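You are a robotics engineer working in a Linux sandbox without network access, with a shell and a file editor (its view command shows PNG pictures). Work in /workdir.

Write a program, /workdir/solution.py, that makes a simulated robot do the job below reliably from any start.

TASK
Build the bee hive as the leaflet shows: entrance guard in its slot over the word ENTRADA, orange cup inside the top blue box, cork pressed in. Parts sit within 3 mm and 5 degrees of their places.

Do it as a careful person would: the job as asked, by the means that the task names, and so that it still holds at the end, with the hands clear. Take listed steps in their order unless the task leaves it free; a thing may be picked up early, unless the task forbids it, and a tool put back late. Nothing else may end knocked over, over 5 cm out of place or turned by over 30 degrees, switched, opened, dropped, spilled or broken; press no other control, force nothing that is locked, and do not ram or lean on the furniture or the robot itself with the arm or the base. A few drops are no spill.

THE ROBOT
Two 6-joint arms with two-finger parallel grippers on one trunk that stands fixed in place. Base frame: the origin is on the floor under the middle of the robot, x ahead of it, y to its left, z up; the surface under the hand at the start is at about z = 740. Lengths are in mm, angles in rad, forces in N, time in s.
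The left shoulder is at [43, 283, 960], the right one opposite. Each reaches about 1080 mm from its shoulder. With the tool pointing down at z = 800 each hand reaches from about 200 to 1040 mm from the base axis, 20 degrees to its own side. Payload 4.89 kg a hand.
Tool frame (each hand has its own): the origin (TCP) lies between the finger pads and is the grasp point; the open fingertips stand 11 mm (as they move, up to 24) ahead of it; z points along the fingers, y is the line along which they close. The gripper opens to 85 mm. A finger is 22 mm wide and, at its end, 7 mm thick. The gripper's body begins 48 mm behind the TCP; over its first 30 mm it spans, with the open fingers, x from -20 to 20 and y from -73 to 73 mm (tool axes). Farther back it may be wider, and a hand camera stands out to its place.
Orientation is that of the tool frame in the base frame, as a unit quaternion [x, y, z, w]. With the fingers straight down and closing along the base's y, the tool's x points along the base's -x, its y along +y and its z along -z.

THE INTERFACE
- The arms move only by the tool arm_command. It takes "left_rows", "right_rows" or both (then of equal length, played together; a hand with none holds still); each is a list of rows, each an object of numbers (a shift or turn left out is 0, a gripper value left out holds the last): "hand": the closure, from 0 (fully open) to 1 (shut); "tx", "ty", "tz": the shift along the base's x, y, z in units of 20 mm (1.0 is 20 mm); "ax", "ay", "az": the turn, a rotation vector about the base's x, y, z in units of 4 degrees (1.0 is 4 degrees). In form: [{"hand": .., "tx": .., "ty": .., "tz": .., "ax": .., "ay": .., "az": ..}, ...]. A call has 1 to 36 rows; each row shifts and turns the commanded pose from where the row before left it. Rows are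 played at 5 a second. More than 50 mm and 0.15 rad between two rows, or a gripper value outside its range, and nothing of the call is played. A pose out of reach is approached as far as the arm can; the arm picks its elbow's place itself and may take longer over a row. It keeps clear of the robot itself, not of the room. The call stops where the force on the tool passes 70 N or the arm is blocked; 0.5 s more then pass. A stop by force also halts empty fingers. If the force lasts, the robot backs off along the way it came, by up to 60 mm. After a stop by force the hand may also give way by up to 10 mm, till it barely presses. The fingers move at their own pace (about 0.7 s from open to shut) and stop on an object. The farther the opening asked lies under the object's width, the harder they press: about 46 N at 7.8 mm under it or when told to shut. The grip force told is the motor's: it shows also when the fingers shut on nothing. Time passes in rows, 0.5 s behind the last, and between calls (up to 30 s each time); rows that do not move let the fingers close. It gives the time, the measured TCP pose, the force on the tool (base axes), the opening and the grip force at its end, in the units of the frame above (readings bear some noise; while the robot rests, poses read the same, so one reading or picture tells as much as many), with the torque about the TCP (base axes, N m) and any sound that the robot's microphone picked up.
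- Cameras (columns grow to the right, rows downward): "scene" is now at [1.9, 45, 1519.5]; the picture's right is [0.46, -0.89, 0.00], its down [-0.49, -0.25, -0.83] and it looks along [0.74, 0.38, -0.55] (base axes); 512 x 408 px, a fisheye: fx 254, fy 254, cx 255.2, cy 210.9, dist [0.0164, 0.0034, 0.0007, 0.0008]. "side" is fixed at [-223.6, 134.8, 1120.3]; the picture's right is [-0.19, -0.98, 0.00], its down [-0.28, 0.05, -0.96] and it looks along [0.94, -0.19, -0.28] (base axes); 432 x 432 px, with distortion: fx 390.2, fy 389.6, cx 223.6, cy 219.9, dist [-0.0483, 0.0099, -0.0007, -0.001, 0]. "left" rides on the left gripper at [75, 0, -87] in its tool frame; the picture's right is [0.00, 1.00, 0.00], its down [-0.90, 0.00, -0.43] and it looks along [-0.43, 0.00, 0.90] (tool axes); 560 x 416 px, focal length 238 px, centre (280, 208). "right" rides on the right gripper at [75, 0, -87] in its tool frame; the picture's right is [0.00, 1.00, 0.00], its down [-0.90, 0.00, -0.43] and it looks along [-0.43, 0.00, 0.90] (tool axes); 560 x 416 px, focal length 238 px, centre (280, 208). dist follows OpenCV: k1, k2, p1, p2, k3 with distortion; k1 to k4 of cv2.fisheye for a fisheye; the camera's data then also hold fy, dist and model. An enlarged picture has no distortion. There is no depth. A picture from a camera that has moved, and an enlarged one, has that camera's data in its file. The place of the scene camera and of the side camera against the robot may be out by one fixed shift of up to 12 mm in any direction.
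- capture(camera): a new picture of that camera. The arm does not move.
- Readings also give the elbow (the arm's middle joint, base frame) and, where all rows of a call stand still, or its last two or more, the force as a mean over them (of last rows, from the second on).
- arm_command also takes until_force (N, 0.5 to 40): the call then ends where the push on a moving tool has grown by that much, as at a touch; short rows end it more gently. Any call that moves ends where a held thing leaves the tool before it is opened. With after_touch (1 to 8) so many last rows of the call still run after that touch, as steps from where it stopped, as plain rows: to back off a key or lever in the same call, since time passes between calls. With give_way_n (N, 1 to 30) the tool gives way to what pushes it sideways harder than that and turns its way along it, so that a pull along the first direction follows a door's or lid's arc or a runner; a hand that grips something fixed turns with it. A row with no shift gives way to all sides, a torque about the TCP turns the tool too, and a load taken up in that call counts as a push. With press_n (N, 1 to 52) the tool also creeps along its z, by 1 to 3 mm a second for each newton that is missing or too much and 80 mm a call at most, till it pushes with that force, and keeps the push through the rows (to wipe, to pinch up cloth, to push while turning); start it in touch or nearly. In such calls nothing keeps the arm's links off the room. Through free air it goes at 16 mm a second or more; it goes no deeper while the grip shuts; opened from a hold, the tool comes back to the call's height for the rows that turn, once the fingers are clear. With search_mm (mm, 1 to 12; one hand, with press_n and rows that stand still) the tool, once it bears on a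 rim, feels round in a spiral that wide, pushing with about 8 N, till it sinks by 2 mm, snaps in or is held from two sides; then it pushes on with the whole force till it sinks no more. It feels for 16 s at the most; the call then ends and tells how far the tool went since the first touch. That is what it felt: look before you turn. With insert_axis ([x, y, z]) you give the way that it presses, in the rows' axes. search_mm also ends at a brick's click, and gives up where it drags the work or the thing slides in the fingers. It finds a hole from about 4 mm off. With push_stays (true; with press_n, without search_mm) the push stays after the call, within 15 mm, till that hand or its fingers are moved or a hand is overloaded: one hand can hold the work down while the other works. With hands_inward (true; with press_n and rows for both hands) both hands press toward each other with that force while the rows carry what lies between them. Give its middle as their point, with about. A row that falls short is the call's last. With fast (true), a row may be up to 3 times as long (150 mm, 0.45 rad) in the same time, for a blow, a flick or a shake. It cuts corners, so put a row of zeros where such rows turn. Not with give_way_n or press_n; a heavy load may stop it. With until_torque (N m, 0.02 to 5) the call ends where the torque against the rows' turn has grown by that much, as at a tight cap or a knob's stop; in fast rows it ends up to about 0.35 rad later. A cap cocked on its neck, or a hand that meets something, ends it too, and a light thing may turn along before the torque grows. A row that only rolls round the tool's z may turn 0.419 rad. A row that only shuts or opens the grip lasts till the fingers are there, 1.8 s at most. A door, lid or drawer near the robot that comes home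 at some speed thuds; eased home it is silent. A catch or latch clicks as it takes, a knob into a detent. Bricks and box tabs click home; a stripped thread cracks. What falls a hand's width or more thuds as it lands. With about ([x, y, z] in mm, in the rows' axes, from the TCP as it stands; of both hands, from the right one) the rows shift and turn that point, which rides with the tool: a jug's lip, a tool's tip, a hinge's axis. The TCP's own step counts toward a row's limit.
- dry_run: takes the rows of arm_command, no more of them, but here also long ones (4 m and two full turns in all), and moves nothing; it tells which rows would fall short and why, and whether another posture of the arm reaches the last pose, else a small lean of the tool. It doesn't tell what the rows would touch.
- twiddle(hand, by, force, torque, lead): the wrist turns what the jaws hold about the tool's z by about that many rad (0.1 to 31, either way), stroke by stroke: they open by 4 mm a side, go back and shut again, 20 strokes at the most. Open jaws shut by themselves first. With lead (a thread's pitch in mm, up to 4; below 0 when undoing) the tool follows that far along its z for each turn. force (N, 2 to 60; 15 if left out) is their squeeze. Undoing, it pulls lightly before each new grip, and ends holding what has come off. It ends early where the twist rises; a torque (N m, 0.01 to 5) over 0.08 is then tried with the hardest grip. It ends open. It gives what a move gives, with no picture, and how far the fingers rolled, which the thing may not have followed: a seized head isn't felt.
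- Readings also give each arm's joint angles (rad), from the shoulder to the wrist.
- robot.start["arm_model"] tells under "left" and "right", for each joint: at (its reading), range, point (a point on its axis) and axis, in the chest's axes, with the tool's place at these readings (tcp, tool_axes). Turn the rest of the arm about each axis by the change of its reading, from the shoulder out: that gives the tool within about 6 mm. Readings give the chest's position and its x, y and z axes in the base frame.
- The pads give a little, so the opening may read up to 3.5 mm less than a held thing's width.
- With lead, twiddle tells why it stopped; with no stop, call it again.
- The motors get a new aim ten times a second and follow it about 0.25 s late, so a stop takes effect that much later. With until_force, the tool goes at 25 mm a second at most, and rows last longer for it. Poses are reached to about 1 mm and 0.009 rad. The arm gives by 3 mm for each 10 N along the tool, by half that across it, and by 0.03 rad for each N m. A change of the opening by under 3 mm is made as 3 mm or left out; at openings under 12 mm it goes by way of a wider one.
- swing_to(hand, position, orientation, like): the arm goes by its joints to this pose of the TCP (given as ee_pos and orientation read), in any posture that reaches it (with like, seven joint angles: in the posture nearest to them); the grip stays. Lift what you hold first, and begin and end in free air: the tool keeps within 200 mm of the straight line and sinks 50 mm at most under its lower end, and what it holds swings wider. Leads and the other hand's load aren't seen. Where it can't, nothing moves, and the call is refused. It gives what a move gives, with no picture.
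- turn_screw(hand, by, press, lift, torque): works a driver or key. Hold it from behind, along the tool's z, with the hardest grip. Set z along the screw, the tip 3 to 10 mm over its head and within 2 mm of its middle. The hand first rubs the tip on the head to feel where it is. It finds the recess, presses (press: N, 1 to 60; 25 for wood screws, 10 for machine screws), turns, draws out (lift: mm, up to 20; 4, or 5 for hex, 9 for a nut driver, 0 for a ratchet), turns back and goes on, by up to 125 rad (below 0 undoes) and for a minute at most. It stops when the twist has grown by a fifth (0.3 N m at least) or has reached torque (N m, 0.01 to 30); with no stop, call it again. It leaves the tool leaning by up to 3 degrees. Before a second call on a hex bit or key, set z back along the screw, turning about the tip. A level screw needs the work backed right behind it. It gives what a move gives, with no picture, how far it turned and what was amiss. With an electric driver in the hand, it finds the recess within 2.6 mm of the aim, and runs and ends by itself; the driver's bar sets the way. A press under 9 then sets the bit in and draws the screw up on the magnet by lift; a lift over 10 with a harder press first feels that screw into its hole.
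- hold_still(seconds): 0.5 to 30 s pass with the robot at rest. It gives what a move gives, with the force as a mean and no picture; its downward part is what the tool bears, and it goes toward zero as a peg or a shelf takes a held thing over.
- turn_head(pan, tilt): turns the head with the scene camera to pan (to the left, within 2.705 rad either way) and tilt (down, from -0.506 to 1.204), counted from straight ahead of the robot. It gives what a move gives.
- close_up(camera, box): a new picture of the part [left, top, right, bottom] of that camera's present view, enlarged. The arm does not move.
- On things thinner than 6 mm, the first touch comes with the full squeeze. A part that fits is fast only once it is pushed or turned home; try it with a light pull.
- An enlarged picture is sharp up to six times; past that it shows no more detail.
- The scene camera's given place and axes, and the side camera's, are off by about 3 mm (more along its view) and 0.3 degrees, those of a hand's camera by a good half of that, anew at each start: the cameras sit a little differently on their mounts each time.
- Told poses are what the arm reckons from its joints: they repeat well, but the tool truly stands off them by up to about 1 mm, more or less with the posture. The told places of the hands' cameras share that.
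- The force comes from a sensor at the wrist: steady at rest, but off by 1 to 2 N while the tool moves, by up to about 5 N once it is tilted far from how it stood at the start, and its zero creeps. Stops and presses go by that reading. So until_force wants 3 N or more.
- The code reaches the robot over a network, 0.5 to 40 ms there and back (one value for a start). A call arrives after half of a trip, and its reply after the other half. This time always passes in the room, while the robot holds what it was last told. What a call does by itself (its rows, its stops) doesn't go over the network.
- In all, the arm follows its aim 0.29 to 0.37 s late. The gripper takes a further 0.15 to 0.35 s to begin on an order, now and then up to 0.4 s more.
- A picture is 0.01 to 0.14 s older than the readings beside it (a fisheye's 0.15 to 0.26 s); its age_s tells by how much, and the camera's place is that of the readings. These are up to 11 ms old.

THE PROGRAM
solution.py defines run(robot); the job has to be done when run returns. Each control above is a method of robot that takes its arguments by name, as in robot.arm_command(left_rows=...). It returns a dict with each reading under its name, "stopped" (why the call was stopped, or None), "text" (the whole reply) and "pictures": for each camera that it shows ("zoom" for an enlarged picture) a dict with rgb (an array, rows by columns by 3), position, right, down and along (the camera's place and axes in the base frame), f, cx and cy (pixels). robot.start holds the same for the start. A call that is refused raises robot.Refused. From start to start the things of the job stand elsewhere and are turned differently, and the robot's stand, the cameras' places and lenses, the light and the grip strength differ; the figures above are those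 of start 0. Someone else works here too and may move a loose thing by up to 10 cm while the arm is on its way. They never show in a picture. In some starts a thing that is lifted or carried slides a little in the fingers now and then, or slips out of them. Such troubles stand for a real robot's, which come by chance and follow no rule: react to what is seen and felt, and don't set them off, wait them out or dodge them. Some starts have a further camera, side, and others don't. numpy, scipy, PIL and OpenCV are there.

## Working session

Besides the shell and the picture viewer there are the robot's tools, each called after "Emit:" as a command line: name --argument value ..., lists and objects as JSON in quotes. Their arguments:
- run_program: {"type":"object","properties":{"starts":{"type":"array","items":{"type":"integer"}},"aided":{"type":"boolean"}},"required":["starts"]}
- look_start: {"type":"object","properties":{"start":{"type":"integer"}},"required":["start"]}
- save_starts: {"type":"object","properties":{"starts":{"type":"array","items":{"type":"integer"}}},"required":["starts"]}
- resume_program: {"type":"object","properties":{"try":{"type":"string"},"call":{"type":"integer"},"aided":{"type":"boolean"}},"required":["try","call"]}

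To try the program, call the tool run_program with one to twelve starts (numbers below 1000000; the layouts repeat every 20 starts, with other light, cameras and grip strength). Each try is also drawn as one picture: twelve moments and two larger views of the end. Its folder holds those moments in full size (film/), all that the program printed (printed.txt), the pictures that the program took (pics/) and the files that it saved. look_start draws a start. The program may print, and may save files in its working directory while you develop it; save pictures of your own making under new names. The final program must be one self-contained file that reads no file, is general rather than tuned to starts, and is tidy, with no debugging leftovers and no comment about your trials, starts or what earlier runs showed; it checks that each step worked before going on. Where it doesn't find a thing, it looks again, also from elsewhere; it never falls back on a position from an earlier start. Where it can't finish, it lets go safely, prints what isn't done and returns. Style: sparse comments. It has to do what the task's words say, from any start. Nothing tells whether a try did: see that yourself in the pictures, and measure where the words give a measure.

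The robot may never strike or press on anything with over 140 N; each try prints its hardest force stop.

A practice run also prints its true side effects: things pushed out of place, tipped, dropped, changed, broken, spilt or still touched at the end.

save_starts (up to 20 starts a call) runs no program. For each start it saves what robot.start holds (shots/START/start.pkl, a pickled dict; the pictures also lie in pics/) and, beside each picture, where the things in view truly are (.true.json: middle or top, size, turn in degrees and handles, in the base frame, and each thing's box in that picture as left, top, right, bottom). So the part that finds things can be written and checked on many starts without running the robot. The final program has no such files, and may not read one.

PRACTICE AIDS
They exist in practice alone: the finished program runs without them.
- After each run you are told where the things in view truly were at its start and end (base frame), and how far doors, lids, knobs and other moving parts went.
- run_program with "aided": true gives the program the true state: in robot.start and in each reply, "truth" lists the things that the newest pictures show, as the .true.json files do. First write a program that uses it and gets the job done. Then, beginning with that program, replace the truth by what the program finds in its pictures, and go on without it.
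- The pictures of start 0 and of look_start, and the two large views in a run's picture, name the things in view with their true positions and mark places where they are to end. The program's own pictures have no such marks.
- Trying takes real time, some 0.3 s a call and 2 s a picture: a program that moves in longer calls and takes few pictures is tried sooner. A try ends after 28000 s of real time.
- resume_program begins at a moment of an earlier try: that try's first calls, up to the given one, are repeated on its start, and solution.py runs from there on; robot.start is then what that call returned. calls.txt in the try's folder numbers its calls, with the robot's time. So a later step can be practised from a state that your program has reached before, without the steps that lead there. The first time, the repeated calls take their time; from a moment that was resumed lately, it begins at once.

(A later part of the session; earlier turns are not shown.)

Emit:
run_program --starts '[1012,1013,1014,1015,1016,1017,1018]'

```text
start 1012: the program ran to its end; ended at 480 s after 255 calls; force stops 0; side effects: none; picture: runs/026_start1012/film.png
truly, at the start (base frame, mm): entrance guard middle [874.0, 343.0, 753.0], turned -169.0 degrees; brood box middle [811.0, 125.0, 766.0], turned -90.0 degrees; upper brood box middle [815.0, -205.0, 766.0], turned -90.0 degrees; honey super middle [618.0, 183.0, 761.0], turned -174.0 degrees; honey super middle [679.0, -165.0, 761.0], turned -180.0 degrees; feeder cup middle [574.0, 333.0, 753.0], turned -131.0 degrees; hive lid middle [659.0, -315.0, 760.0], turned -89.0 degrees; vent cork middle [694.0, 58.0, 754.0], turned 75.0 degrees; parts block middle [785.0, 255.0, 748.0], turned -90.0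 degrees; feeder bottle middle [780.0, -645.0, 822.0], turned -180.0 degrees
truly, at the end (base frame, mm): entrance guard middle [662.0, -39.0, 799.0], turned -90.0 degrees; brood box middle [731.0, -40.0, 791.0], turned -90.0 degrees; upper brood box middle [735.0, -40.0, 836.0], turned -90.0 degrees; honey super middle [736.0, -40.0, 911.0], turned -90.0 degrees; honey super middle [735.0, -40.0, 876.0], turned 90.0 degrees; feeder cup middle [736.0, -40.0, 908.0], turned -176.0 degrees; hive lid middle [737.0, -40.0, 945.0], turned -90.0 degrees; vent cork middle [737.0, -40.0, 951.0], turned 137.0 degrees
yellow box: in its place
guard: in its place
green box: in its place
blue box: in its place
blue box: in its place
cup: in its place
lid: in its place
cork: in its place

start 1013: the program ran to its end; ended at 386 s after 189 calls; force stops 0; side effects: none; picture: runs/026_start1013/film.png
truly, at the start (base frame, mm): entrance guard middle [746.0, 337.0, 753.0], turned 105.0 degrees; brood box middle [797.0, 130.0, 766.0], turned -85.0 degrees; upper brood box middle [825.0, -202.0, 766.0], turned -91.0 degrees; honey super middle [644.0, 111.0, 761.0], turned -95.0 degrees; honey super middle [634.0, -172.0, 761.0], turned 151.0 degrees; feeder cup middle [869.0, -60.0, 753.0], turned -20.0 degrees; hive lid middle [754.0, -410.0, 760.0], turned 66.0 degrees; vent cork middle [691.0, 253.0, 754.0], turned -77.0 degrees; parts block middle [785.0, 255.0, 748.0], turned -90.0 degrees; feeder bottle middle [780.0, -645.0, 822.0], turned 180.0 degrees
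truly, at the end (base frame, mm): entrance guard middle [663.0, -40.0, 799.0], turned -90.0 degrees; brood box middle [732.0, -41.0, 791.0], turned -90.0 degrees; upper brood box middle [735.0, -40.0, 836.0], turned -90.0 degrees; honey super middle [735.0, -40.0, 876.0], turned -89.0 degrees; honey super middle [735.0, -41.0, 911.0], turned 91.0 degrees; feeder cup middle [833.0, -50.0, 753.0], turned -14.0 degrees; hive lid middle [754.0, -410.0, 760.0], turned 66.0 degrees; vent cork middle [691.0, 253.0, 754.0], turned -77.0 degrees
yellow box: in its place
guard: in its place
green box: in its place
blue box: in its place
blue box: in its place
cup: stopped on the way
cup: no free path
cup: no free path
cup: no free path
cup: no free path
cup: no free path
cup: no free path
cup: no free path
Stopped: the cup could not be put in its place
Not done: cup, lid, cork

start 1014: the program ran to its end; ended at 547 s after 264 calls; force stops 0; side effects: none; picture: runs/026_start1014/film.png
truly, at the start (base frame, mm): entrance guard middle [910.0, -23.0, 753.0], turned -100.0 degrees; brood box middle [844.0, 110.0, 766.0], turned -151.0 degrees; upper brood box middle [889.0, -206.0, 766.0], turned -93.0 degrees; honey super middle [677.0, 172.0, 761.0], turned -90.0 degrees; honey super middle [675.0, -227.0, 761.0], turned -92.0 degrees; feeder cup middle [708.0, 346.0, 753.0], turned 114.0 degrees; hive lid middle [797.0, -427.0, 760.0], turned -134.0 degrees; vent cork middle [944.0, 275.0, 754.0], turned -60.0 degrees; parts block middle [835.0, 255.0, 748.0], turned -90.0 degrees; feeder bottle middle [830.0, -645.0, 822.0], turned -180.0 degrees
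truly, at the end (base frame, mm): entrance guard middle [712.0, -40.0, 799.0], turned -90.0 degrees; brood box middle [781.0, -41.0, 791.0], turned -90.0 degrees; upper brood box middle [785.0, -40.0, 836.0], turned -90.0 degrees; honey super middle [785.0, -40.0, 876.0], turned -90.0 degrees; honey super middle [785.0, -40.0, 911.0], turned -90.0 degrees; feeder cup middle [785.0, -39.0, 908.0], turned 69.0 degrees; hive lid middle [785.0, -41.0, 945.0], turned -90.0 degrees; vent cork middle [785.0, -41.0, 951.0], turned -103.0 degrees
yellow box: in its place
guard: in its place
green box: in its place
blue box: in its place
blue box: in its place
cup: in its place
lid: in its place
cork: in its place

start 1015: the program ran to its end; ended at 501 s after 251 calls; force stops 0; side effects: none; picture: runs/026_start1015/film.png
truly, at the start (base frame, mm): entrance guard middle [544.0, 267.0, 753.0], turned -115.0 degrees; brood box middle [808.0, 200.0, 766.0], turned -18.0 degrees; upper brood box middle [802.0, -122.0, 766.0], turned -82.0 degrees; honey super middle [648.0, 225.0, 761.0], turned -90.0 degrees; honey super middle [624.0, -225.0, 761.0], turned 141.0 degrees; feeder cup middle [575.0, -27.0, 753.0], turned 96.0 degrees; hive lid middle [831.0, -304.0, 760.0], turned 17.0 degrees; vent cork middle [778.0, 426.0, 754.0], turned -128.0 degrees; feeder bottle middle [780.0, -545.0, 822.0], turned 180.0 degrees; perch ring middle [655.0, -680.0, 747.0], turned -90.0 degrees; parts block middle [785.0, 355.0, 748.0], turned -90.0 degrees
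truly, at the end (base frame, mm): entrance guard middle [662.0, 60.0, 799.0], turned -90.0 degrees; brood box middle [731.0, 59.0, 791.0], turned -90.0 degrees; upper brood box middle [735.0, 59.0, 836.0], turned -90.0 degrees; honey super middle [736.0, 59.0, 876.0], turned -90.0 degrees; honey super middle [736.0, 59.0, 911.0], turned 90.0 degrees; feeder cup middle [735.0, 60.0, 908.0], turned 81.0 degrees; hive lid middle [736.0, 59.0, 945.0], turned 90.0 degrees; vent cork middle [736.0, 59.0, 951.0], turned 159.0 degrees
yellow box: in its place
guard: in its place
green box: in its place
blue box: in its place
blue box: in its place
cup: in its place
lid: in its place
cork: in its place

start 1016: the program ran to its end; ended at 504 s after 259 calls; force stops 0; side effects: none; picture: runs/026_start1016/film.png
truly, at the start (base frame, mm): entrance guard middle [943.0, 161.0, 753.0], turned 72.0 degrees; brood box middle [814.0, 59.0, 766.0], turned -76.0 degrees; upper brood box middle [804.0, -265.0, 766.0], turned -91.0 degrees; honey super middle [628.0, 82.0, 761.0], turned -132.0 degrees; honey super middle [653.0, -264.0, 761.0], turned -101.0 degrees; feeder cup middle [808.0, 285.0, 753.0], turned -73.0 degrees; hive lid middle [924.0, -434.0, 760.0], turned 91.0 degrees; vent cork middle [558.0, -49.0, 754.0], turned 124.0 degrees; parts block middle [785.0, 205.0, 748.0], turned -90.0 degrees; feeder bottle middle [780.0, -695.0, 822.0], turned -180.0 degrees
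truly, at the end (base frame, mm): entrance guard middle [662.0, -90.0, 799.0], turned -90.0 degrees; brood box middle [731.0, -90.0, 791.0], turned -90.0 degrees; upper brood box middle [735.0, -90.0, 836.0], turned -90.0 degrees; honey super middle [735.0, -89.0, 876.0], turned -90.0 degrees; honey super middle [736.0, -89.0, 911.0], turned -90.0 degrees; feeder cup middle [735.0, -89.0, 908.0], turned -118.0 degrees; hive lid middle [736.0, -89.0, 945.0], turned 90.0 degrees; vent cork middle [736.0, -89.0, 951.0], turned 125.0 degrees
yellow box: in its place
guard: in its place
green box: in its place
blue box: in its place
blue box: in its place
cup: in its place
lid: in its place
cork: in its place

start 1017: the program ran to its end; ended at 597 s after 315 calls; force stops 0; side effects: none; picture: runs/026_start1017/film.png
truly, at the start (base frame, mm): entrance guard middle [755.0, 385.0, 753.0], turned 81.0 degrees; brood box middle [877.0, 175.0, 766.0], turned -82.0 degrees; upper brood box middle [858.0, -170.0, 766.0], turned -15.0 degrees; honey super middle [679.0, 180.0, 761.0], turned 51.0 degrees; honey super middle [686.0, -220.0, 761.0], turned -17.0 degrees; feeder cup middle [693.0, 363.0, 753.0], turned 24.0 degrees; hive lid middle [886.0, -407.0, 760.0], turned -128.0 degrees; vent cork middle [959.0, 338.0, 754.0], turned 32.0 degrees; feeder bottle middle [830.0, -595.0, 822.0], turned 180.0 degrees
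truly, at the end (base frame, mm): entrance guard middle [713.0, 10.0, 799.0], turned -90.0 degrees; brood box middle [782.0, 10.0, 791.0], turned -90.0 degrees; upper brood box middle [785.0, 10.0, 836.0], turned 90.0 degrees; honey super middle [785.0, 9.0, 876.0], turned 90.0 degrees; honey super middle [785.0, 9.0, 911.0], turned -90.0 degrees; feeder cup middle [785.0, 9.0, 908.0], turned -21.0 degrees; hive lid middle [785.0, 10.0, 945.0], turned -90.0 degrees; vent cork middle [785.0, 10.0, 951.0], turned 51.0 degrees
yellow box: in its place
guard: in its place
green box: in its place
blue box: in its place
blue box: in its place
cup: in its place
lid: it did not come up
lid: in its place
cork: stopped on the way
cork: in its place

start 1018: the program ran to its end; ended at 421 s after 246 calls; force stops 0; side effects: none; picture: runs/026_start1018/film.png
truly, at the start (base frame, mm): entrance guard middle [904.0, 173.0, 753.0], turned -10.0 degrees; brood box middle [801.0, -3.0, 766.0], turned -102.0 degrees; upper brood box middle [848.0, -290.0, 766.0], turned -97.0 degrees; honey super middle [635.0, 65.0, 761.0], turned 97.0 degrees; honey super middle [658.0, -323.0, 761.0], turned 116.0 degrees; feeder cup middle [556.0, -152.0, 753.0], turned -61.0 degrees; hive lid middle [687.0, -540.0, 760.0], turned -115.0 degrees; vent cork middle [842.0, 230.0, 752.0], turned -178.0 degrees; parts block middle [794.0, 161.0, 748.0], turned -87.0 degrees; leaflet middle [1034.0, -136.0, 873.0], turned -89.0 degrees
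truly, at the end (base frame, mm): entrance guard middle [663.0, -141.0, 799.0], turned -90.0 degrees; brood box middle [732.0, -141.0, 791.0], turned -90.0 degrees; upper brood box middle [736.0, -140.0, 836.0], turned -90.0 degrees; honey super middle [736.0, -140.0, 876.0], turned 90.0 degrees; honey super middle [736.0, -141.0, 911.0], turned 90.0 degrees; feeder cup middle [737.0, -141.0, 908.0], turned -17.0 degrees; hive lid middle [737.0, -141.0, 945.0], turned -90.0 degrees; vent cork middle [737.0, -141.0, 951.0], turned -79.0 degrees
yellow box: in its place
guard: in its place
green box: in its place
blue box: in its place
blue box: in its place
cup: in its place
lid: in its place
cork: in its place
```

```bash
cd /workdir && tail -40 runs/026_start1013/trace.txt | cut -c1-260; echo; tail -25 runs/026_start1013/calls.txt | cut -c1-220
```

```text
c136 41s centre [-0.59, 0.33, -0.0] [-0.45, -0.01, -1.0] [-0.2, -0.9, 0.4]
c137 41s centre [0.31, -0.07, -0.0] [-0.45, -0.01, -1.0] [1.0, 0.3, 1.1]
c140 41s #59 check blue box [[734.7, -40.3, 854.2] yaw 90.3 tilt 0.3 e0.93 c0.99 s0.89 m76] d[0.1, -0.7, -0.2] w[0.4, -0.4, -179.8]
c140 41s plan blue box [right cost 0.1 later None drop 0.0 place lean 0 cam -180 at [735.0, -40.0, 889.0]] from [637.0, -172.0, 740.0] lean 0
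c143 42s #60 fixed blue box [[733.5, -41.1, 854.6] yaw 90.5 tilt 0.0 e0.97 c0.98 s0.97 m89] d[-1.1, -0.8, 0.4] w[0.0, -0.0, 0.2]
c147 42s #61 spot blue box [[632.4, -173.3, 739.7] yaw 150.7 tilt 0.1 e0.97 c0.99 s0.92 m85] d[-5.0, -1.1, -0.3] w[0.0, -0.0, 0.0]
c150 42s #62 between blue box [[632.7, -173.1, 739.5] yaw 150.8 tilt 0.1 e0.93 c0.99 s0.76 m55] d[0.4, 0.2, -0.2] w[0.0, 0.0, 0.1]
c151 42s grip 16.70 52.00 [-0.8, 0.1, 0.9]
c153 42s #63 held blue box [[632.0, -172.8, 759.2] yaw 150.8 tilt 0.2 e0.89 c0.95 s0.76 m52] d[0.0, -0.4, -0.0] w[-0.2, -0.1, 0.0]
c159 43s #64 held blue box [[734.3, -40.9, 903.0] yaw 90.7 tilt 0.1 e0.88 c0.94 s0.76 m52] d[-0.0, 0.0, 0.0] w[-0.0, 0.1, -0.0]
c161 43s lower [-0.15, -0.01, -0.73] [-0.4, 0.0, 1.1] [0.07, -0.08, 0.06]
c161 43s centre [1.02, -0.42, -0.0] [0.72, -0.27, -1.0] [-0.4, 0.0, 1.1]
c162 43s centre [0.42, 0.09, -0.0] [0.72, -0.27, -1.0] [-1.5, 0.1, 1.3]
c163 43s centre [0.32, 0.08, -0.0] [0.72, -0.27, -1.0] [-0.3, 0.3, 0.2]
c166 43s #65 check blue box [[734.8, -41.5, 889.0] yaw 90.8 tilt 0.3 e0.91 c0.99 s0.82 m69] d[0.5, 1.2, -0.5] w[-0.4, 0.3, -179.7]
c166 43s plan cup [right cost 1.8 later None drop 0.0 place lean 0 cam -134 at [735.0, -41.0, 894.0]] from [868.0, -61.0, 739.0] lean 0
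c171 43s #66 spot cup [[867.4, -60.9, 739.1] yaw 0.3 tilt 0.1 e0.93 c0.95 s1.00 m39] d[-0.8, -0.0, -0.2] w[0.0, 0.0, 0.3]
c172 44s #67 spot cup [[867.7, -61.1, 739.7] yaw 0.9 tilt 0.1 e0.98 c0.91 s1.00 m49] d[-0.6, -0.2, 0.5] w[0.0, 0.0, 0.9]
c175 44s #68 between cup [[868.3, -61.1, 739.8] yaw 2.4 tilt 0.1 e0.98 c0.81 s1.00 m42] d[0.6, -0.0, -0.1] w[0.0, 0.0, 0.6]
c176 44s grip 35.50 19.00 [0.0, 0.3, 0.7]
c178 44s #69 held cup [[867.1, -61.7, 759.6] yaw 2.4 tilt 0.8 e0.89 c0.82 s0.98 m32] d[-0.4, -0.6, 0.5] w[-0.2, -0.7, -0.0]
c180 44s STOP right stopped in row 10 (right hand): the held thing left the tool; the commanded pose is now the measured one [-0.1, -0.2, -0.2] [822.2, -47.6, 983.0] 353.60
c180 44s TROUBLE cup stopped on the way
c186 45s #70 spot cup [[832.1, -51.3, 739.6] yaw -35.6 tilt 0.5 e0.91 c0.95 s1.00 m22] d[9.1, -2.7, -0.3] w[-0.0, -0.0, -0.2]
c187 45s #71 spot cup [[831.6, -51.4, 740.0] yaw 0.0 tilt 0.0 e0.99 c0.74 s1.00 m40] d[8.6, -2.7, 0.1] w[-0.4, -0.4, 35.4]
c187 46s plan cup [right cost 3.3 later 0.7868373957476835 drop 0.0 place lean 15 cam 165 at [606.0, -329.0, 740.0]] from [832.0, -51.0, 740.0] lean 15
c187 47s TROUBLE cup no free path
c187 48s plan cup [right cost 3.3 later 0.7868373957476835 drop 0.0 place lean 15 cam 165 at [606.0, -329.0, 740.0]] from [832.0, -51.0, 740.0] lean 15
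c187 48s TROUBLE cup no free path
c187 50s plan cup [right cost 3.3 later 0.7868373957476835 drop 0.0 place lean 15 cam 165 at [606.0, -329.0, 740.0]] from [832.0, -51.0, 740.0] lean 15
c187 50s TROUBLE cup no free path
c187 51s plan cup [right cost 3.3 later 0.7868373957476835 drop 0.0 place lean 15 cam 165 at [606.0, -329.0, 740.0]] from [832.0, -51.0, 740.0] lean 15
c187 52s TROUBLE cup no free path
c187 53s plan cup [right cost 3.3 later 0.7868373957476835 drop 0.0 place lean 15 cam 165 at [606.0, -329.0, 740.0]] from [832.0, -51.0, 740.0] lean 15
c187 53s TROUBLE cup no free path
c187 55s plan cup [right cost 3.3 later 0.7868373957476835 drop 0.0 place lean 15 cam 165 at [606.0, -329.0, 740.0]] from [832.0, -51.0, 740.0] lean 15
c187 55s TROUBLE cup no free path
c187 57s plan cup [right cost 3.3 later 0.7868373957476835 drop 0.0 place lean 15 cam 165 at [606.0, -329.0, 740.0]] from [832.0, -51.0, 740.0] lean 15
c187 57s TROUBLE cup no free path
c189 57s peak MB 197

165 330.8 s arm_command
166 331.0 s close_up
167 332.5 s arm_command
168 338.0 s arm_command
169 339.3 s arm_command
170 341.0 s arm_command
171 341.0 s capture
172 341.1 s close_up
173 342.2 s arm_command
174 345.9 s arm_command
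175 345.9 s close_up
176 347.7 s arm_command
177 349.2 s arm_command
178 349.2 s close_up
179 351.2 s arm_command
180 353.6 s arm_command
181 355.1 s arm_command
182 355.9 s arm_command
183 364.1 s arm_command
184 365.1 s arm_command
185 366.0 s arm_command
186 366.1 s capture
187 366.1 s close_up
188 379.5 s arm_command
189 386.1 s arm_command
```

View /workdir/runs/026_start1013/film.png

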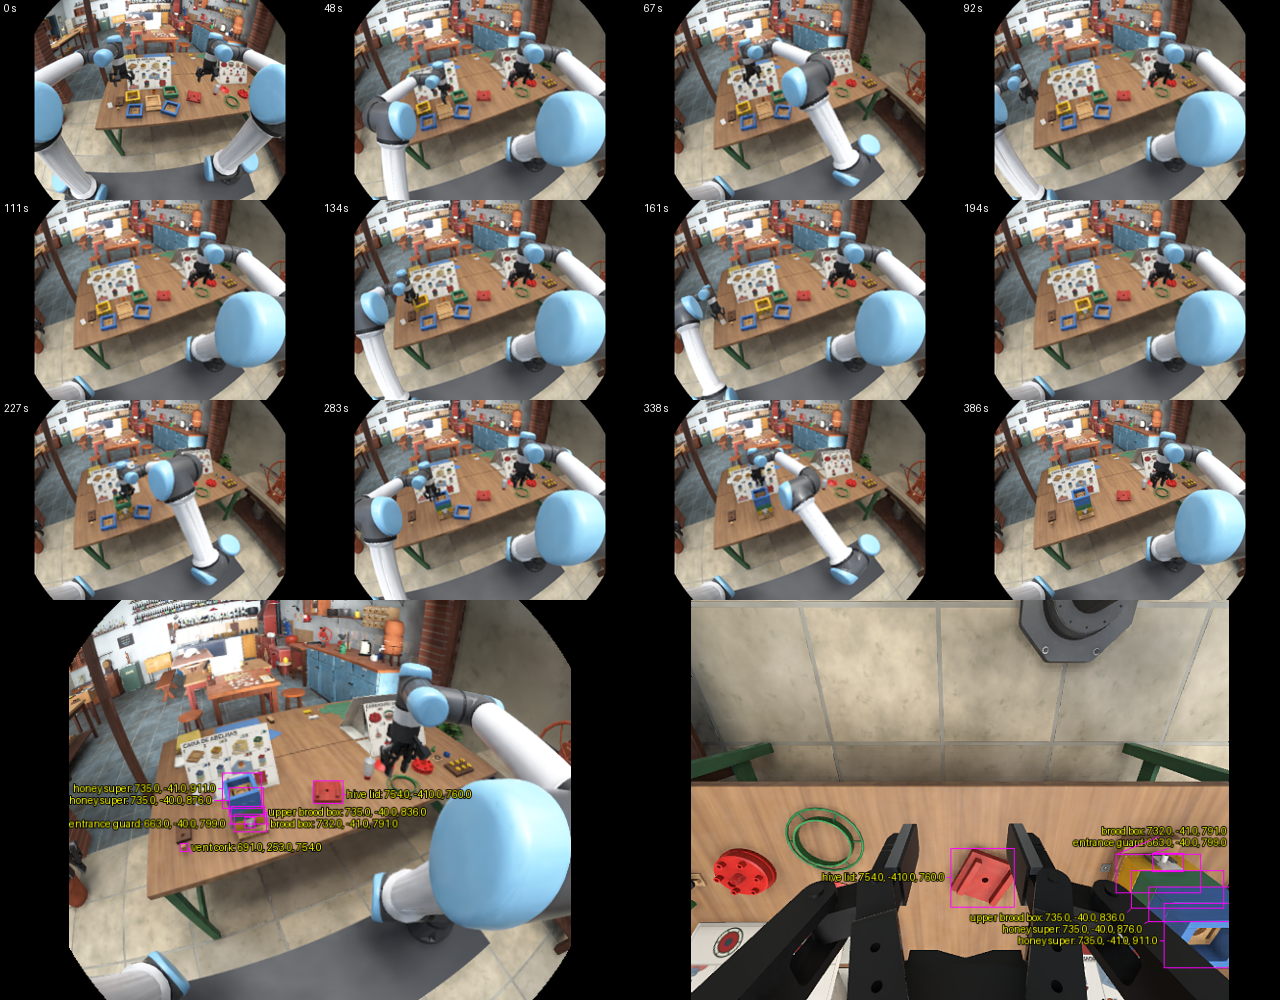

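```bash
cd /workdir && cat src/40_arm.py src/50_hand.py src/60_world.py
```

```text
# ---------------------------------------------------------------- kinematics

class Arm:
    """Closed-form kinematics of one arm, elbow up, in its own six angles."""

    def __init__(self, start, hand):
        model = start["arm_model"][hand]
        point, axis = np.array(model["point"]), np.array(model["axis"])
        self.root = point[0] + start["chest position"]
        across = unit(axis[1])
        flat = point - np.outer(point @ across, across)
        self.upper, self.fore = np.linalg.norm(flat[3] - flat[1]), np.linalg.norm(flat[4] - flat[3])
        self.offset = (point[6] - point[0]) @ across
        self.fore_offset = (point[4] - point[0]) @ across
        self.wrist = abs((point[6] - point[5]) @ axis[5])
        self.tool = abs((np.array(model["tcp"]) - point[5]) @ axis[6])
        self.roll_limit = model["range"][6][1] - 0.07

    def solve(self, pose):
        """Angles for a tool pose and the reach to spare in mm (below 0: out of reach)."""
        along = pose[:3, 2]
        centre = pose[:3, 3] - self.tool * along - self.root
        swing = math.atan2(centre[1], centre[0]) - math.asin(self.offset / max(math.hypot(*centre[:2]), 250))
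        out = np.array([math.cos(swing), math.sin(swing), 0])
        across = np.array([-out[1], out[0], 0])
        pitch = math.atan2(along @ out, -along[2])
        link = out * math.cos(pitch) + Z * math.sin(pitch)
        r, h = (centre - self.wrist * link) @ out, (centre - self.wrist * link)[2]
        span = math.hypot(r, h)
        bend = math.acos(np.clip((span ** 2 - self.upper ** 2 - self.fore ** 2) / (2 * self.upper * self.fore), -1, 1))
        rise = math.atan2(h, r) + math.atan2(self.fore * math.sin(bend), self.upper + self.fore * math.cos(bend))
        lean = math.asin(np.clip(along @ across, -1, 1))
        roll = math.atan2(pose[:3, 1] @ link, -pose[:3, 0] @ link)
        spare = min(self.upper + self.fore - span, span - 240, 500 * (self.roll_limit - abs(roll)),
                    500 * (1.15 - abs(lean)), 500 * (1.35 - abs(pitch)))
        return np.array([swing, rise, bend, pitch, lean, roll]), spare

    def place(self, angles):
        """Tool pose, and the arm's links as spheres (x, y, z, radius)."""
        swing, rise, bend, pitch, lean, roll = angles
        out = np.array([math.cos(swing), math.sin(swing), 0])
        across = np.array([-out[1], out[0], 0])

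        def ray(angle):
            return out * math.cos(angle) + Z * math.sin(angle)

        elbow = self.root + self.upper * ray(rise) + self.fore_offset * across
        first = elbow + self.fore * ray(rise - bend)
        second = first + (self.offset - self.fore_offset) * across
        link = ray(pitch)
        along = ray(pitch - math.pi / 2) * math.cos(lean) + across * math.sin(lean)
        x = -link * math.cos(roll) - np.cross(along, link) * math.sin(roll)
        third = second + self.wrist * link
        pose = frame(third + self.tool * along, np.c_[x, np.cross(along, x), along])
        beyond = unit(first - second)
        links = np.vstack([np.linspace(elbow, first, 8), np.linspace(first + 20 * beyond, second, 4),
                           np.linspace(second - 20 * link, third, 4)])
        return pose, balls(links, 48)


DOWN = frame(rotation=np.diag([-1.0, 1.0, -1.0]))
OPEN = 85.0
HOUSING = np.vstack([balls(itertools.product([-10, 10], [-22, -7, 7, 22], [-60]), 12),
                     balls(itertools.product([0], [-18, 0, 18], [-73]), 20),
                     balls(itertools.product([0], [-40, -20, 0, 20, 40], [-92]), 20),
                     balls(itertools.product([0], [0], range(-112, -311, -33)), 40),
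                     balls([(-42, 0, -102)], 17)])
CAMERA = np.vstack([balls([(80, 0, -99)], 22), balls([(52, 0, -104)], 16)])


def fingertip(opening):
    """How far the fingertips stand ahead of the TCP."""
    return math.sqrt(57.15 ** 2 - (opening / 2 - 4.9) ** 2) - 32.3


def pads(opening):
    half, tip = opening / 2, fingertip(opening)
    return np.vstack([balls(itertools.product([-7.8, -2.6, 2.6, 7.8], [-half - 3.5, half + 3.5], [tip - 3.3]), 3.5),
                      balls(itertools.product([-4.5, 4.5], [-half - 7, half + 7], tip - np.array([12, 21, 30])), 7)])


def knuckles(opening):
    half, tip = opening / 2, fingertip(opening)
    outer = np.linspace((0, half + 22, tip - 48), (0, 52 + 0.1 * opening, -64 - 0.3 * opening), 4)
    inner = np.linspace((0, half + 9, tip - 43), (0, 14, -58), 4)
    one = np.vstack([balls(outer + k * 4 * X, 11) for k in (-1, 1)] + [balls(inner + k * 11 * X, 8) for k in (-1, 1)]
                    + [balls([(0, half + 12, tip - 42)], 11)])
    return np.vstack([one, one * [1, -1, 1, 1]])


# ---------------------------------------------------------------- one hand

class Trouble(Exception):
    """A step went wrong in a way that calls for a fresh look."""


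class Hand:
    def __init__(self, robot, readings, name):
        self.robot, self.readings, self.name = robot, readings, name
        self.arm = Arm(readings, name)
        self.lens = {key: value for key, value in readings["pictures"][name].items() if key != "rgb"}
        self.mount = inverse(self.pose) @ camera_pose(self.lens)
        self.correction = LEVEL
        self.park = frame((420, 470 if name == "left" else -470, 1090)) @ DOWN
        self.load = self.hold = self.width = None

    @property
    def pose(self):
        return frame(self.readings[self.name + "_ee_pos"],
                     Rotation.from_quat(self.readings[self.name + "_orientation"]).as_matrix())

    @property
    def force(self):
        return np.array(self.readings[self.name + "_ft_force"])

    @property
    def opening(self):
        return float(np.clip(self.readings[self.name + "_finger_gap"], 0, OPEN))

    def grips(self, width):
        return width - 4 < self.opening < width + 2.5 and self.readings[self.name + "_grip_force"] > 4

    def command(self, rows, **options):
        """Plays rows; tells whether they ran to their end."""
        reply = self.robot.arm_command(**{self.name + "_rows": rows}, **options)
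        self.readings.update(reply)
        self.readings["snapped"] |= "snap" in str(reply.get("heard"))
        if reply["stopped"] and "as much as was asked" not in reply["stopped"]: trace("STOP", self.name, reply["stopped"][:110], self.force, self.pose[:3, 3], reply["time"])  #D
        return not reply["stopped"]

    def follow(self, poses, step=40.0, **options):
        rows, at = [], self.pose
        for pose in poses:
            distance, angle = difference(at, pose)
            count = max(1, math.ceil(distance / step), math.ceil(angle / 7.5))
            change = np.r_[(pose[:3, 3] - at[:3, 3]) / 20, np.degrees(turn_vector(pose[:3, :3] @ at[:3, :3].T)) / 4]
            rows += [dict(zip(("tx", "ty", "tz", "ax", "ay", "az"), (change / count).tolist()))] * count
            at = pose
        return all(self.command(rows[k:k + 36], **options) for k in range(0, len(rows), 36))

    def rise(self, height, step=12.0):
        return self.follow([shifted(self.pose, height * Z)], step)

    def set_opening(self, opening):
        self.command([{"hand": float(np.clip(1 - opening / OPEN, 0, 1))}] * 3)

    def let_go(self, opening):
        self.set_opening(opening)
        self.load = None

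    def in_the_way(self, tool):
        return moved(tool, np.vstack([pads(self.opening), knuckles(self.opening), HOUSING[:11]]))

    def preview(self, tool):
        """The view that the camera would have, without its picture."""
        view = View(self.lens, spheres=self.in_the_way(tool))
        view.pose = tool @ self.mount @ self.correction
        return view

    def look(self, point=None, radius=None):
        """A picture, enlarged round a point if one is given, and the tool's pose for it."""
        if point is None:
            picture = self.robot.capture(camera=self.name)["pictures"][self.name]
        else:
            view = self.preview(self.pose)
            half = np.minimum(max(radius * view.scale(point), 40) * view.size / view.size[1], view.size / 2)
            middle = np.clip(view.project(point), half, view.size - half)
            box = [round(float(edge)) for edge in (*(middle - half), *(middle + half))]
            picture = self.robot.close_up(camera=self.name, box=box)["pictures"]["zoom"]
        tool = camera_pose(picture) @ inverse(self.mount)
        view = View(picture, self.correction, self.in_the_way(tool))
        view.tool = tool
        if self.load:
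            self.load.pose = tool @ self.hold
        return view


# ---------------------------------------------------------------- what stands where

class Thing:
    def __init__(self, shape):
        self.shape, self.pose = shape, None
        self.placed = self.lost = self.fallen = self.front_seen = False
        self.not_at, self.vetted, self.seen_by = [], LEVEL, None

    @property
    def middle(self):
        return carry(self.pose, self.shape.middle)


class World:
    def __init__(self):
        self.level = 740.0
        self.things = [Thing(shape) for shape in (YELLOW, GREEN, BLUE, BLUE, LID, BASE, LEAFLET, BLOCK, CUP, CORK, GUARD)]
        self.posts, self.ground, self.brink = [], np.zeros((0, 3)), np.zeros((0, 2))
        self.head_error = np.zeros(3)

    def all(self, shape):
        return [thing for thing in self.things if thing.shape is shape]

    def one(self, shape):
        return self.all(shape)[0]

    @property
    def centre(self):
        """The middle of the work: the base, or the table ahead of the robot till the base is found."""
        base = self.one(BASE)
        return np.array([750.0, 0, self.level]) if base.pose is None else base.pose[:3, 3]

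    def placed(self, *without):
        return [(t.shape, t.pose) for t in self.things if t.pose is not None and t not in without]

    def solids(self, *without):
        return Solids(self.placed(*without))

    def find(self, thing, views):
        """Searches pictures of the whole table for a thing."""
        if thing.shape is LEAFLET:
            thing.pose = find_leaflet(views, self.centre)
            return
        others = self.solids(thing)
        rise = 2 if self.head_error.any() else 5
        fits = [fit for view in views for fallen in {False, thing.fallen}
                for fit in search(view, thing.shape, others, self.level, self.centre, 640, rise, 2, fallen)
                if all(np.linalg.norm(fit.pose[:3, 3] - spot) > 30 for spot in thing.not_at)]
        fit = max(fits, key=lambda f: f.merit * f.colour, default=None)
        thing.front_seen = bool(fit) and fit.rails > 5
        trace("find", thing.shape.name, fit)  #D
        thing.pose = fit and fit.pose

    def move_base(self, pose):
        """Takes a better measure of the base; the first one also shows the error of the head camera."""
        base = self.one(BASE)
        if not self.head_error.any():
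            self.head_error = pose[:3, 3] - base.pose[:3, 3]
            for thing in self.things:
                if thing.pose is not None:
                    thing.pose = self.on_table(thing.shape, shifted(thing.pose, self.head_error * [1, 1, thing.shape is not LEAFLET]))
        base.pose = pose

    def on_table(self, shape, pose):
        rest = max(shape.rests, key=lambda r: r[2, :3] @ pose[2, :3])
        return shifted(pose, Z * (self.level + rest[2, 3] - pose[2, 3]))

    def slack(self, shape, pose):
        """How far off a pose may be: more where the thing does not simply lie on the table."""
        tilt = min(angle_between(rest[2, :3], pose[2, :3]) for rest in shape.rests)
        return flat_slack(0.8) if tilt < 2 and abs(shape.lowest(pose) - self.level) < 3.5 else FREE_SLACK / 2

    def inland(self, point):
        """How far a point is from the table's edge and from unknown things."""
        return np.linalg.norm(self.brink - point[:2], axis=1).min(initial=500)

    def map_table(self, views):
        """Notes where the table is free, and where something unknown stands on it."""
        cell, offsets = 10.0, np.arange(-700, 701, 10.0)
        base = self.one(BASE).pose[:3, 3]
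        points = np.dstack([*np.meshgrid(base[0] + offsets, base[1] + offsets), np.full((len(offsets),) * 2, self.level)])
        bare, seen = np.zeros((2, *points.shape[:2]), bool)
        for view in views:
            colours = sample(view.colours, view.project(points))
            bare |= view.in_frame(points) & (np.linalg.norm(colours[..., :2], axis=2) < 0.11) & (colours[..., 2] > -0.7)
            seen |= view.in_frame(points)
        known, solids = np.zeros_like(bare), self.solids()
        for row, line in zip(known, points):
            row[:] = solids.hide(line + Z, views[0].eye, 7.0)

        def morph(mask, operation, size):
            disc = cv2.getStructuringElement(cv2.MORPH_ELLIPSE, (2 * round(size / cell / 2) + 1,) * 2)
            return cv2.morphologyEx(mask.astype(np.uint8), operation, disc) > 0

        free = morph(bare | known, cv2.MORPH_OPEN, 20)
        unknown = morph(morph(free, cv2.MORPH_CLOSE, 140) & seen & ~free, cv2.MORPH_OPEN, 20)
        self.posts = [(POST, frame(point)) for point in points[::2, ::2][unknown[::2, ::2]]]
        free = morph(free, cv2.MORPH_CLOSE, 20) & ~unknown
        self.brink = points[morph(free, cv2.MORPH_DILATE, 20) & ~free][:, :2]
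        self.ground = points[::3, ::3][morph(free, cv2.MORPH_ERODE, 100)[::3, ::3]]
```

```bash
cd /workdir && cat src/70_plan.py
```

```text
# ---------------------------------------------------------------- grasps

class Grasp:
    """The tool in a part's frame, given by the point between the shut fingertips."""

    def __init__(self, tips, rotation, width, opening, squeeze, cost=0.0):
        self.pose = frame(tips) @ rotation @ frame(-Z * fingertip(width))
        self.width, self.opening, self.squeeze, self.cost = width, opening, squeeze, cost


def corner_dip(tilt):
    return 11 * abs(math.sin(math.radians(tilt)))


def wall_grasps(shape):
    for quarter, flip, tilt in itertools.product(range(4), (0, 180), (0, -12, 12, -24, 24, -36, 36, -48, 48)):
        side = turn(Z, 90 * quarter)
        tips = carry(side, (0, -(OUTER + INNER) / 2, shape.height - 25 + corner_dip(tilt)))
        yield Grasp(tips, side @ turn(Z, flip) @ DOWN @ turn(Y, tilt), OUTER - INNER, 40, 0)


def cleat_grasps():
    for x, flip, tilt in itertools.product((-44, 44), (90, -90), (0, -10, 10, -20, 20, -35, 35, -50, 50)):
        yield Grasp((x, 0, 24.5 + corner_dip(tilt)), turn(Z, flip) @ DOWN @ turn(Y, tilt), 16, 38, 0)


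def round_grasps(height, past, width, squeeze):
    for yaw, tilt in itertools.product(range(0, 360, 15), (0, 15, 30, 45, 60, 90, 120, 135, 150, 180)):
        for sign in (1, -1) if 0 < tilt < 180 else (1,):
            rotation = turn(Z, yaw) @ DOWN @ turn(Y, sign * tilt)
            reach = past if tilt % 90 == 0 else past - 0.55 * corner_dip(min(tilt % 90, 45))
            yield Grasp(height * Z + reach * rotation[:3, 2], rotation, width, width + 15, squeeze)


def lying_grasps(shape, heights, past, width, squeeze):
    """For a round part that lies close to something: near one of its ends, or from end to end."""
    for yaw, sign in itertools.product(range(0, 360, 15), (1, -1)):
        rotation = turn(Z, yaw) @ DOWN @ turn(Y, sign * 90)
        tips = past * rotation[:3, 2]
        for height in heights:
            yield Grasp(height * Z + tips, rotation, width, width + 8, squeeze, 3)
        rotation = rotation @ turn(Z, 90)
        for aside in (-4, 0, 4) if shape is CORK else (0,):
            yield Grasp(shape.middle + tips + aside * rotation[:3, 0], rotation, shape.height - 0.6,
                        shape.height + 9, shape.height - width + squeeze, 3 + abs(aside) / 4)


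def guard_grasps():
    for flip, tilt in itertools.product((90, -90), (-20, -10, 0, 10, 19, 28, 38, 50)):
        yield Grasp((0, -2.5, 30.5), turn(X, -tilt) @ turn(Z, flip) @ DOWN, 40, 56, 36, 0.8 * (flip > 0))
    for flip, tilt in itertools.product((90, -90), (-32, -42)):
        yield Grasp((0, 0.3 - corner_dip(90 + tilt), 33), turn(X, -tilt) @ turn(Z, flip) @ DOWN, 40, 54, 36, 2)
    yield from edge_grasps((70, 90, 110), (0,), 14, 3)
    for flip, roll in itertools.product((0, 180), np.arange(0, 360, 22.5)):
        rotation = turn(Y, roll) @ turn(Z, flip) @ DOWN
        yield Grasp(20 * Z - 12.5 * rotation[:3, 2], rotation, 4, 18, 0, 3)


def edge_grasps(tilts, shifts, play, cost):
    """By two edges of the guard's plate, whichever way up it is."""
    for flip, quarter, tilt, shift in itertools.product((90, -90), range(4), tilts, shifts):
        side = turn(Y, 90 * quarter)
        rotation, width = side @ turn(X, -tilt) @ turn(Z, flip) @ DOWN, 44 if quarter % 2 else 40
        yield Grasp(22 * Z + shift * side[:3, 2] + 4 * rotation[:3, 2], rotation, width, width + play, width - 4, cost)


def spout_grasps(clearance, opening, cost):
    ways = [(0, 45), (0, 60), *itertools.product(range(0, 360, 30), (0, 25))]
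    for flip, (roll, tilt) in itertools.product((90, -90), ways):
        rotation = turn(Y, roll) @ turn(X, 90 - tilt) @ turn(Z, flip) @ DOWN
        dip = corner_dip(tilt)
        yield Grasp(18 * Z + carry(turn(Y, roll), (0, -2 - clearance - dip, -0.6 * dip)), rotation, 11, opening, 6, cost)


def fitting(shape, *families):
    """The grasps that keep the open gripper off the part itself."""
    def room(grasp):
        spheres = np.vstack([pads(grasp.opening), knuckles(grasp.opening), HOUSING, CAMERA])
        return own_solids(shape).gaps(moved(grasp.pose, spheres)).min()

    return [grasp for grasp in itertools.chain(*families) if room(grasp) > 2]


GRASPS = {shape: fitting(shape, wall_grasps(shape)) for shape in (YELLOW, GREEN, BLUE)}
GRASPS.update({LID: fitting(LID, cleat_grasps()), GUARD: fitting(GUARD, guard_grasps(), spout_grasps(4.6, 21, 2)),
               CUP: fitting(CUP, round_grasps(16, 7, 36, 33)), CORK: fitting(CORK, round_grasps(18.5, 6, 24, 16))})
SPARE_GRASPS = {GUARD: fitting(GUARD, edge_grasps(range(-45, 136, 15), (0, 10, 17), 6, 5), spout_grasps(8, 17, 4)),
                CUP: fitting(CUP, lying_grasps(CUP, (3, 23), 7, 36, 33)),
                CORK: fitting(CORK, lying_grasps(CORK, (6, 12, 18.5, 25, 31), 6, 24, 16))}


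# ---------------------------------------------------------------- planning

LOOSE_HEIGHT = 62.0


@functools.cache
def body(opening):
    """The gripper's spheres with their safety margins, and the room that each would like beyond."""
    groups = ((pads(opening), 1, 6), (knuckles(opening), 3, 14), (HOUSING, 6, 25), (CAMERA, 6, 25))
    return (np.vstack([spheres + [0, 0, 0, margin] for spheres, margin, _ in groups]),
            np.concatenate([np.full(len(spheres), wish) for spheres, _, wish in groups]))


def laden(hand):
    """The spheres of a gripper and its load."""
    own = body(hand.opening)[0]
    return np.vstack([own, balls(carry(hand.hold, hand.load.shape.points[::2]), 3)]) if hand.load else own


def lean(pose):
    return angle_between(pose[:3, 2], -Z)


class Plan:
    def __init__(self, cost, hand, grasp, goal, drop):
        self.cost, self.hand, self.grasp, self.goal, self.drop = cost, hand, grasp, goal, drop
        self.start = self.later = None

    @property
    def total(self):
        return self.cost + 2 * self.later


class Planner:
    """Judges poses and paths of a hand among the given things."""

    def __init__(self, world, placed):
        self.level, self.solids = world.level, Solids(placed)
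        self.unknown, self.inland, self.known = Solids(world.posts), world.inland, {}

    def gaps(self, spheres):
        return np.minimum(self.solids.gaps(spheres), spheres[:, 2] - spheres[:, 3] - self.level)

    @staticmethod
    def spheres(hand, angles, own):
        pose, links = hand.arm.place(angles)
        return np.vstack([moved(pose, own), links + [0, 0, 0, 12]])

    def strain(self, hand, pose, opening):
        """How awkward a pose is; infinite where it is out of reach or touches something."""
        if lean(pose) > 62:
            return np.inf
        angles, spare = hand.arm.solve(pose)
        if spare < 3:
            return np.inf
        own, wish = body(opening)
        spheres = self.spheres(hand, angles, own)
        gaps = self.gaps(spheres)
        if gaps.min() < 0:
            return np.inf
        cramped = 1 - min(1.0, (gaps[:len(own)] / wish).min(), gaps[len(own):].min() / 40)
        unknown = max(0.0, 1 - self.unknown.gaps(spheres, 30).min() / 30)
        return (3 * cramped ** 2 + 3 * min(unknown, 2) ** 2 + 2 * max(0, 1 - spare / 60) ** 2 + (lean(pose) / 35) ** 2
                + (angles[0] / 1.2) ** 2 + (angles[5] / 3) ** 2 / 2 + max(0, 1 - (hand.arm.roll_limit - abs(angles[5])) / 0.5))

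    def line(self, hand, a, b, own):
        """Gaps of each sphere at steps along a straight move, or None out of reach."""
        count = max(1, math.ceil(difference(a, b)[0] / 14))
        solved = [hand.arm.solve(between(a, b, k / count)) for k in range(count + 1)]
        if min(spare for _, spare in solved[1:]) < 2:
            return None
        return self.gaps(np.vstack([self.spheres(hand, angles, own) for angles, _ in solved])).reshape(count + 1, -1)

    def can_move(self, hand, a, b, opening):
        gaps = self.line(hand, a, b, body(opening)[0])
        return gaps is not None and gaps.min() >= 0

    def over(self, shape, pose, tool, opening):
        """A tool pose lifted till the fingers are clear of a part and of all loose things."""
        height = max(carry(pose, shape.points)[:, 2].max() + 22, self.level + LOOSE_HEIGHT + 10)
        return shifted(tool, Z * max(0, height - carry(tool, pads(opening)[:, :3])[:, 2].min()))

    def way_out(self, hand, shape, pose, tool, opening):
        """Poses that lead the open fingers off a part and over it: straight up, or first back along the fingers."""
        part, fingers = Solids([(shape, pose)]), np.vstack([pads(opening), knuckles(opening)])
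        for back in (0, 12, 24, 40):
            near = tool @ frame(-back * Z)
            over = self.over(shape, pose, near, opening)
            passed = np.vstack([moved(between(near, over, share), fingers) for share in np.linspace(0.05, 1, 20)])
            if (part.gaps(passed, 5).min() > 1.5 and self.can_move(hand, near, over, opening)
                    and self.can_move(hand, tool, near, opening)):
                return [near] * bool(back) + [over]
        return None

    def way_in(self, hand, thing, grasp):
        key = thing.pose.tobytes(), hand, grasp
            pose = thing.pose @ grasp.pose
            way = self.way_out(hand, thing.shape, thing.pose, pose, grasp.opening)
            self.known[key] = way and [*way[::-1], pose]

    def holds(self, hands, thing):
        """The hands and grasps that have room at a thing, with their costs."""
        key = thing.pose.tobytes()
            holds = []
            for grasps in GRASPS, SPARE_GRASPS:
                if all(cost > 3 for cost, _, _ in holds):
                    holds += [(grasp.cost + self.strain(hand, thing.pose @ grasp.pose, grasp.opening), hand, grasp)
                              for hand, grasp in itertools.product(hands, grasps.get(thing.shape, ()))]
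            self.known[key] = [hold for hold in holds if hold[0] < np.inf]

    def transfer(self, hands, thing, goals, most_drop=0.0):
        """The best hand, grasp and goal for moving a thing."""
        options, known = [], {}
        for (cost, hand, grasp), goal in itertools.product(self.holds(hands, thing), goals):
            pose = goal @ grasp.pose
            key = hand, grasp.opening, np.rint(pose[:3] * [50, 50, 50, 2] + 0.01).astype(int).tobytes()
            if key not in known:
                known[key] = self.release(hand, pose, grasp, most_drop)
            if known[key][0] < np.inf:
                options.append(Plan(cost + known[key][0], hand, grasp, goal, known[key][1]))
        for plan in sorted(options, key=lambda p: p.cost)[:200]:
            end = shifted(plan.goal, plan.drop * Z)
            way = self.way_in(plan.hand, thing, plan.grasp)
            if way and self.way_out(plan.hand, thing.shape, end, end @ plan.grasp.pose, plan.grasp.opening):
                plan.start = way[0]
                return plan
        return None

    def release(self, hand, pose, grasp, most_drop):
        """The lowest height over a pose, up to most_drop, at which the hand has room, with its strain."""
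        if not most_drop:
            return self.strain(hand, pose, grasp.opening), 0.0
        strain = self.strain(hand, shifted(pose, (most_drop + 4) * Z), grasp.opening)
        for drop in np.arange(0, most_drop + 0.1) if strain < np.inf else ():
            if all(self.strain(hand, shifted(pose, drop * Z), w) < np.inf for w in (grasp.width, grasp.opening)):
                return strain + (drop / 16) ** 2, drop
        return np.inf, 0.0

    def drags(self, thing):
        """Shifts along which a part could slide into the open, the best first."""
        shape, found = thing.shape, []
        tight = min(self.solids.room_for(shape, shifted(thing.pose, 3 * Z)), 0.5) - 1
        for yaw in range(0, 360, 15):
            for distance in range(8, 90, 8):
                shift = distance * turn(Z, yaw)[:3, 0]
                pose = shifted(thing.pose, shift + 3 * Z)
                if (self.solids.room_for(shape, pose) < tight or self.inland(pose[:3, 3]) < 50
                        or self.solids.sink(carry(pose, shape.points), self.level).min() > 28):
                    break
                rolling = np.linalg.norm(np.cross(pose[:3, 2], shift)) * (shape.round and abs(pose[2, 2]) < 0.7)
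                room = self.solids.gaps(balls(thing.middle + shift + np.outer((15, 40), Z), 0), 55).sum()
                found.append((distance / 5 + 2 * max(0, rolling - 14) - room, shift))
        return [shift for _, shift in sorted(found, key=lambda f: f[0]) if np.linalg.norm(shift) > 15]

    def drag(self, hands, thing):
        """A hand, its pose with the shut fingertips on top of a part, and a shift that draws the part along."""
        sky = (thing.middle + 50 * Z)[None]
        top = sky[0] - Z * Solids([(thing.shape, thing.pose)]).sink(sky, self.level)[0]
        touches = []
        for hand, yaw, tilt, roll in itertools.product(hands, range(0, 360, 30), (0, 12, 24, 36), range(0, 360, 90)):
            rotation = turn(Z, yaw) @ turn(Y, -tilt) @ turn(Z, roll) @ DOWN
            tip = np.r_[np.sign(rotation[2, :2].round(3)) * (-9, -5), fingertip(0)]
            pose = frame(top) @ rotation @ frame(-tip)
            touches.append((self.strain(hand, shifted(pose, 3 * Z), 0), hand, pose))
        touches = [touch for touch in sorted(touches, key=lambda t: t[0])[:20] if touch[0] < np.inf]
        for shift, (_, hand, pose) in itertools.product(self.drags(thing)[:30], touches):
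            low, high = shifted(pose, 3 * Z), self.over(thing.shape, thing.pose, pose, 0)
            corners = high, low, shifted(low, shift), shifted(high, shift)
            if all(self.can_move(hand, a, b, 0) for a, b in zip(corners, corners[1:])):
                return hand, pose, shift
        return None

    def exits(self, hand, pose, own):
        """Poses over this one that a straight move reaches, with the way's length."""
        inward = unit((hand.arm.root - pose[:3, 3]) * [1, 1, 0])
        found = [(0.0, pose)]
        for rise in (25, 55, 100, 160, 230, 310):
            for pull in (0, 0.25 * rise, 0.6 * rise, 1.2 * rise):
                via = shifted(pose, rise * Z + pull * inward)
                gaps = self.line(hand, pose, via, own)
                if gaps is not None and (gaps >= np.minimum(gaps[0] - 1.5, 0)).all():
                    found.append((rise + pull, via))
                    break
        return found

    def route(self, hand, goal):
        """Legs of a free path, each a list of poses; high enough to pass over any loose part."""
        own, start = laden(hand), hand.pose
        pairs = sorted(itertools.product(self.exits(hand, start, own), self.exits(hand, goal, own)),
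                       key=lambda pair: pair[0][0] + pair[1][0])
        for wary, room in ((True, 14), (True, 4), (False, 4)):
            for (out, a), (back, b) in pairs:
                first, last = hand.arm.solve(a)[0], hand.arm.solve(b)[0]
                count = max(1, math.ceil(np.abs((last - first) * [1000, 900, 700, 350, 350, 150]).max() / 20))
                path = np.linspace(first, last, count + 1)
                if all(self.is_free(hand, path[k::4], own, room, wary) for k in range(min(4, len(path)))):
                    sweep = [hand.arm.place(angles)[0] for angles in path[2:-1:2]] + [b]
                    return [[a]] * bool(out) + [sweep] + [[goal]] * bool(back)
        return None

    def beside(self, hand, goal):
        """Poses that lead from low beside a high goal up and across to it."""
        own, shape, ways = laden(hand), hand.load.shape, [(np.inf, [goal])]
        sink = moved(goal, own)[:, 2].min() - self.level - LOOSE_HEIGHT - 10
        for yaw, distance in itertools.product(range(0, 360, 30), range(90, 220, 30)) if sink > 30 else ():
            high = shifted(goal, distance * turn(Z, yaw)[:3, 0])
            low = shifted(high, -sink * Z)
            up = self.line(hand, high, low, own)
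            if up is not None and up.min() > 12 and self.unknown.gaps(moved(low, own)).min() > 5:
                across = self.line(hand, goal, high, own)
                if across is not None and across.min() > 4:
                    under = np.r_[carry(low @ hand.hold, shape.middle)[:2], self.level + 20]
                    hazard = 4 * max(0, (270 if shape.round else 150) - self.inland(under))
                    hazard -= 2 * self.solids.gaps(balls(under, shape.radius), 20)[0]
                    ways.append((2 * distance + hazard + difference(hand.pose, low)[0], [low, high, goal]))
        return min(ways, key=lambda way: way[0])[1]

    def is_free(self, hand, path, own, room, wary):
        spheres = np.vstack([self.spheres(hand, angles, own) for angles in path])
        return ((spheres[:, 2] - spheres[:, 3]).min() > self.level + LOOSE_HEIGHT - 2
                and self.solids.gaps(spheres, room + 1).min() > room
                and not (wary and self.unknown.gaps(spheres, room + 1).min() < room))

    def vantages(self, hands, thing, others, rotations=None, distances=(1.0,)):
        """Poses from which a hand camera sees a thing well, the best first."""
        reach = 60 + 0.8 * thing.shape.radius
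        found = []
        for hand in hands:
            spots = [(35, 0, reach * distance) for distance in distances]
            if hand.load:
                spots = itertools.product((20, 65, 110), (0, -70, 70, -130, 130), (reach * 0.75, reach * 1.1, reach * 1.5))
            turns = rotations or [turn(Z, yaw) @ turn(Y, -tilt) @ DOWN
                                  for yaw in range(0, 360, 30) for tilt in (0, 20, 40)]
            for rotation, spot in itertools.product(turns, spots):
                pose = frame(thing.middle) @ frame(rotation=rotation[:3, :3]) @ frame(-np.array(spot))
                strain = self.strain(hand, pose, hand.opening)
                solids = Solids(others + ([(hand.load.shape, pose @ hand.hold)] if hand.load else []))
                if strain == np.inf or (hand.load and self.gaps(balls(
                        carry(pose @ hand.hold, hand.load.shape.points), 20)).min() < 0):
                    continue
                view = hand.preview(pose)
                in_sight = view.edges(thing.shape, thing.pose, solids)[4]
                distance = np.linalg.norm(view.eye - thing.middle)
                turned = difference(pose, rotations[0])[1] if rotations else 0
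                found.append((0.5 * strain + 6 * (1 - in_sight) + distance / 100 + turned / 30, hand, pose))
        return [(hand, pose) for _, hand, pose in sorted(found, key=lambda f: f[0])]
```

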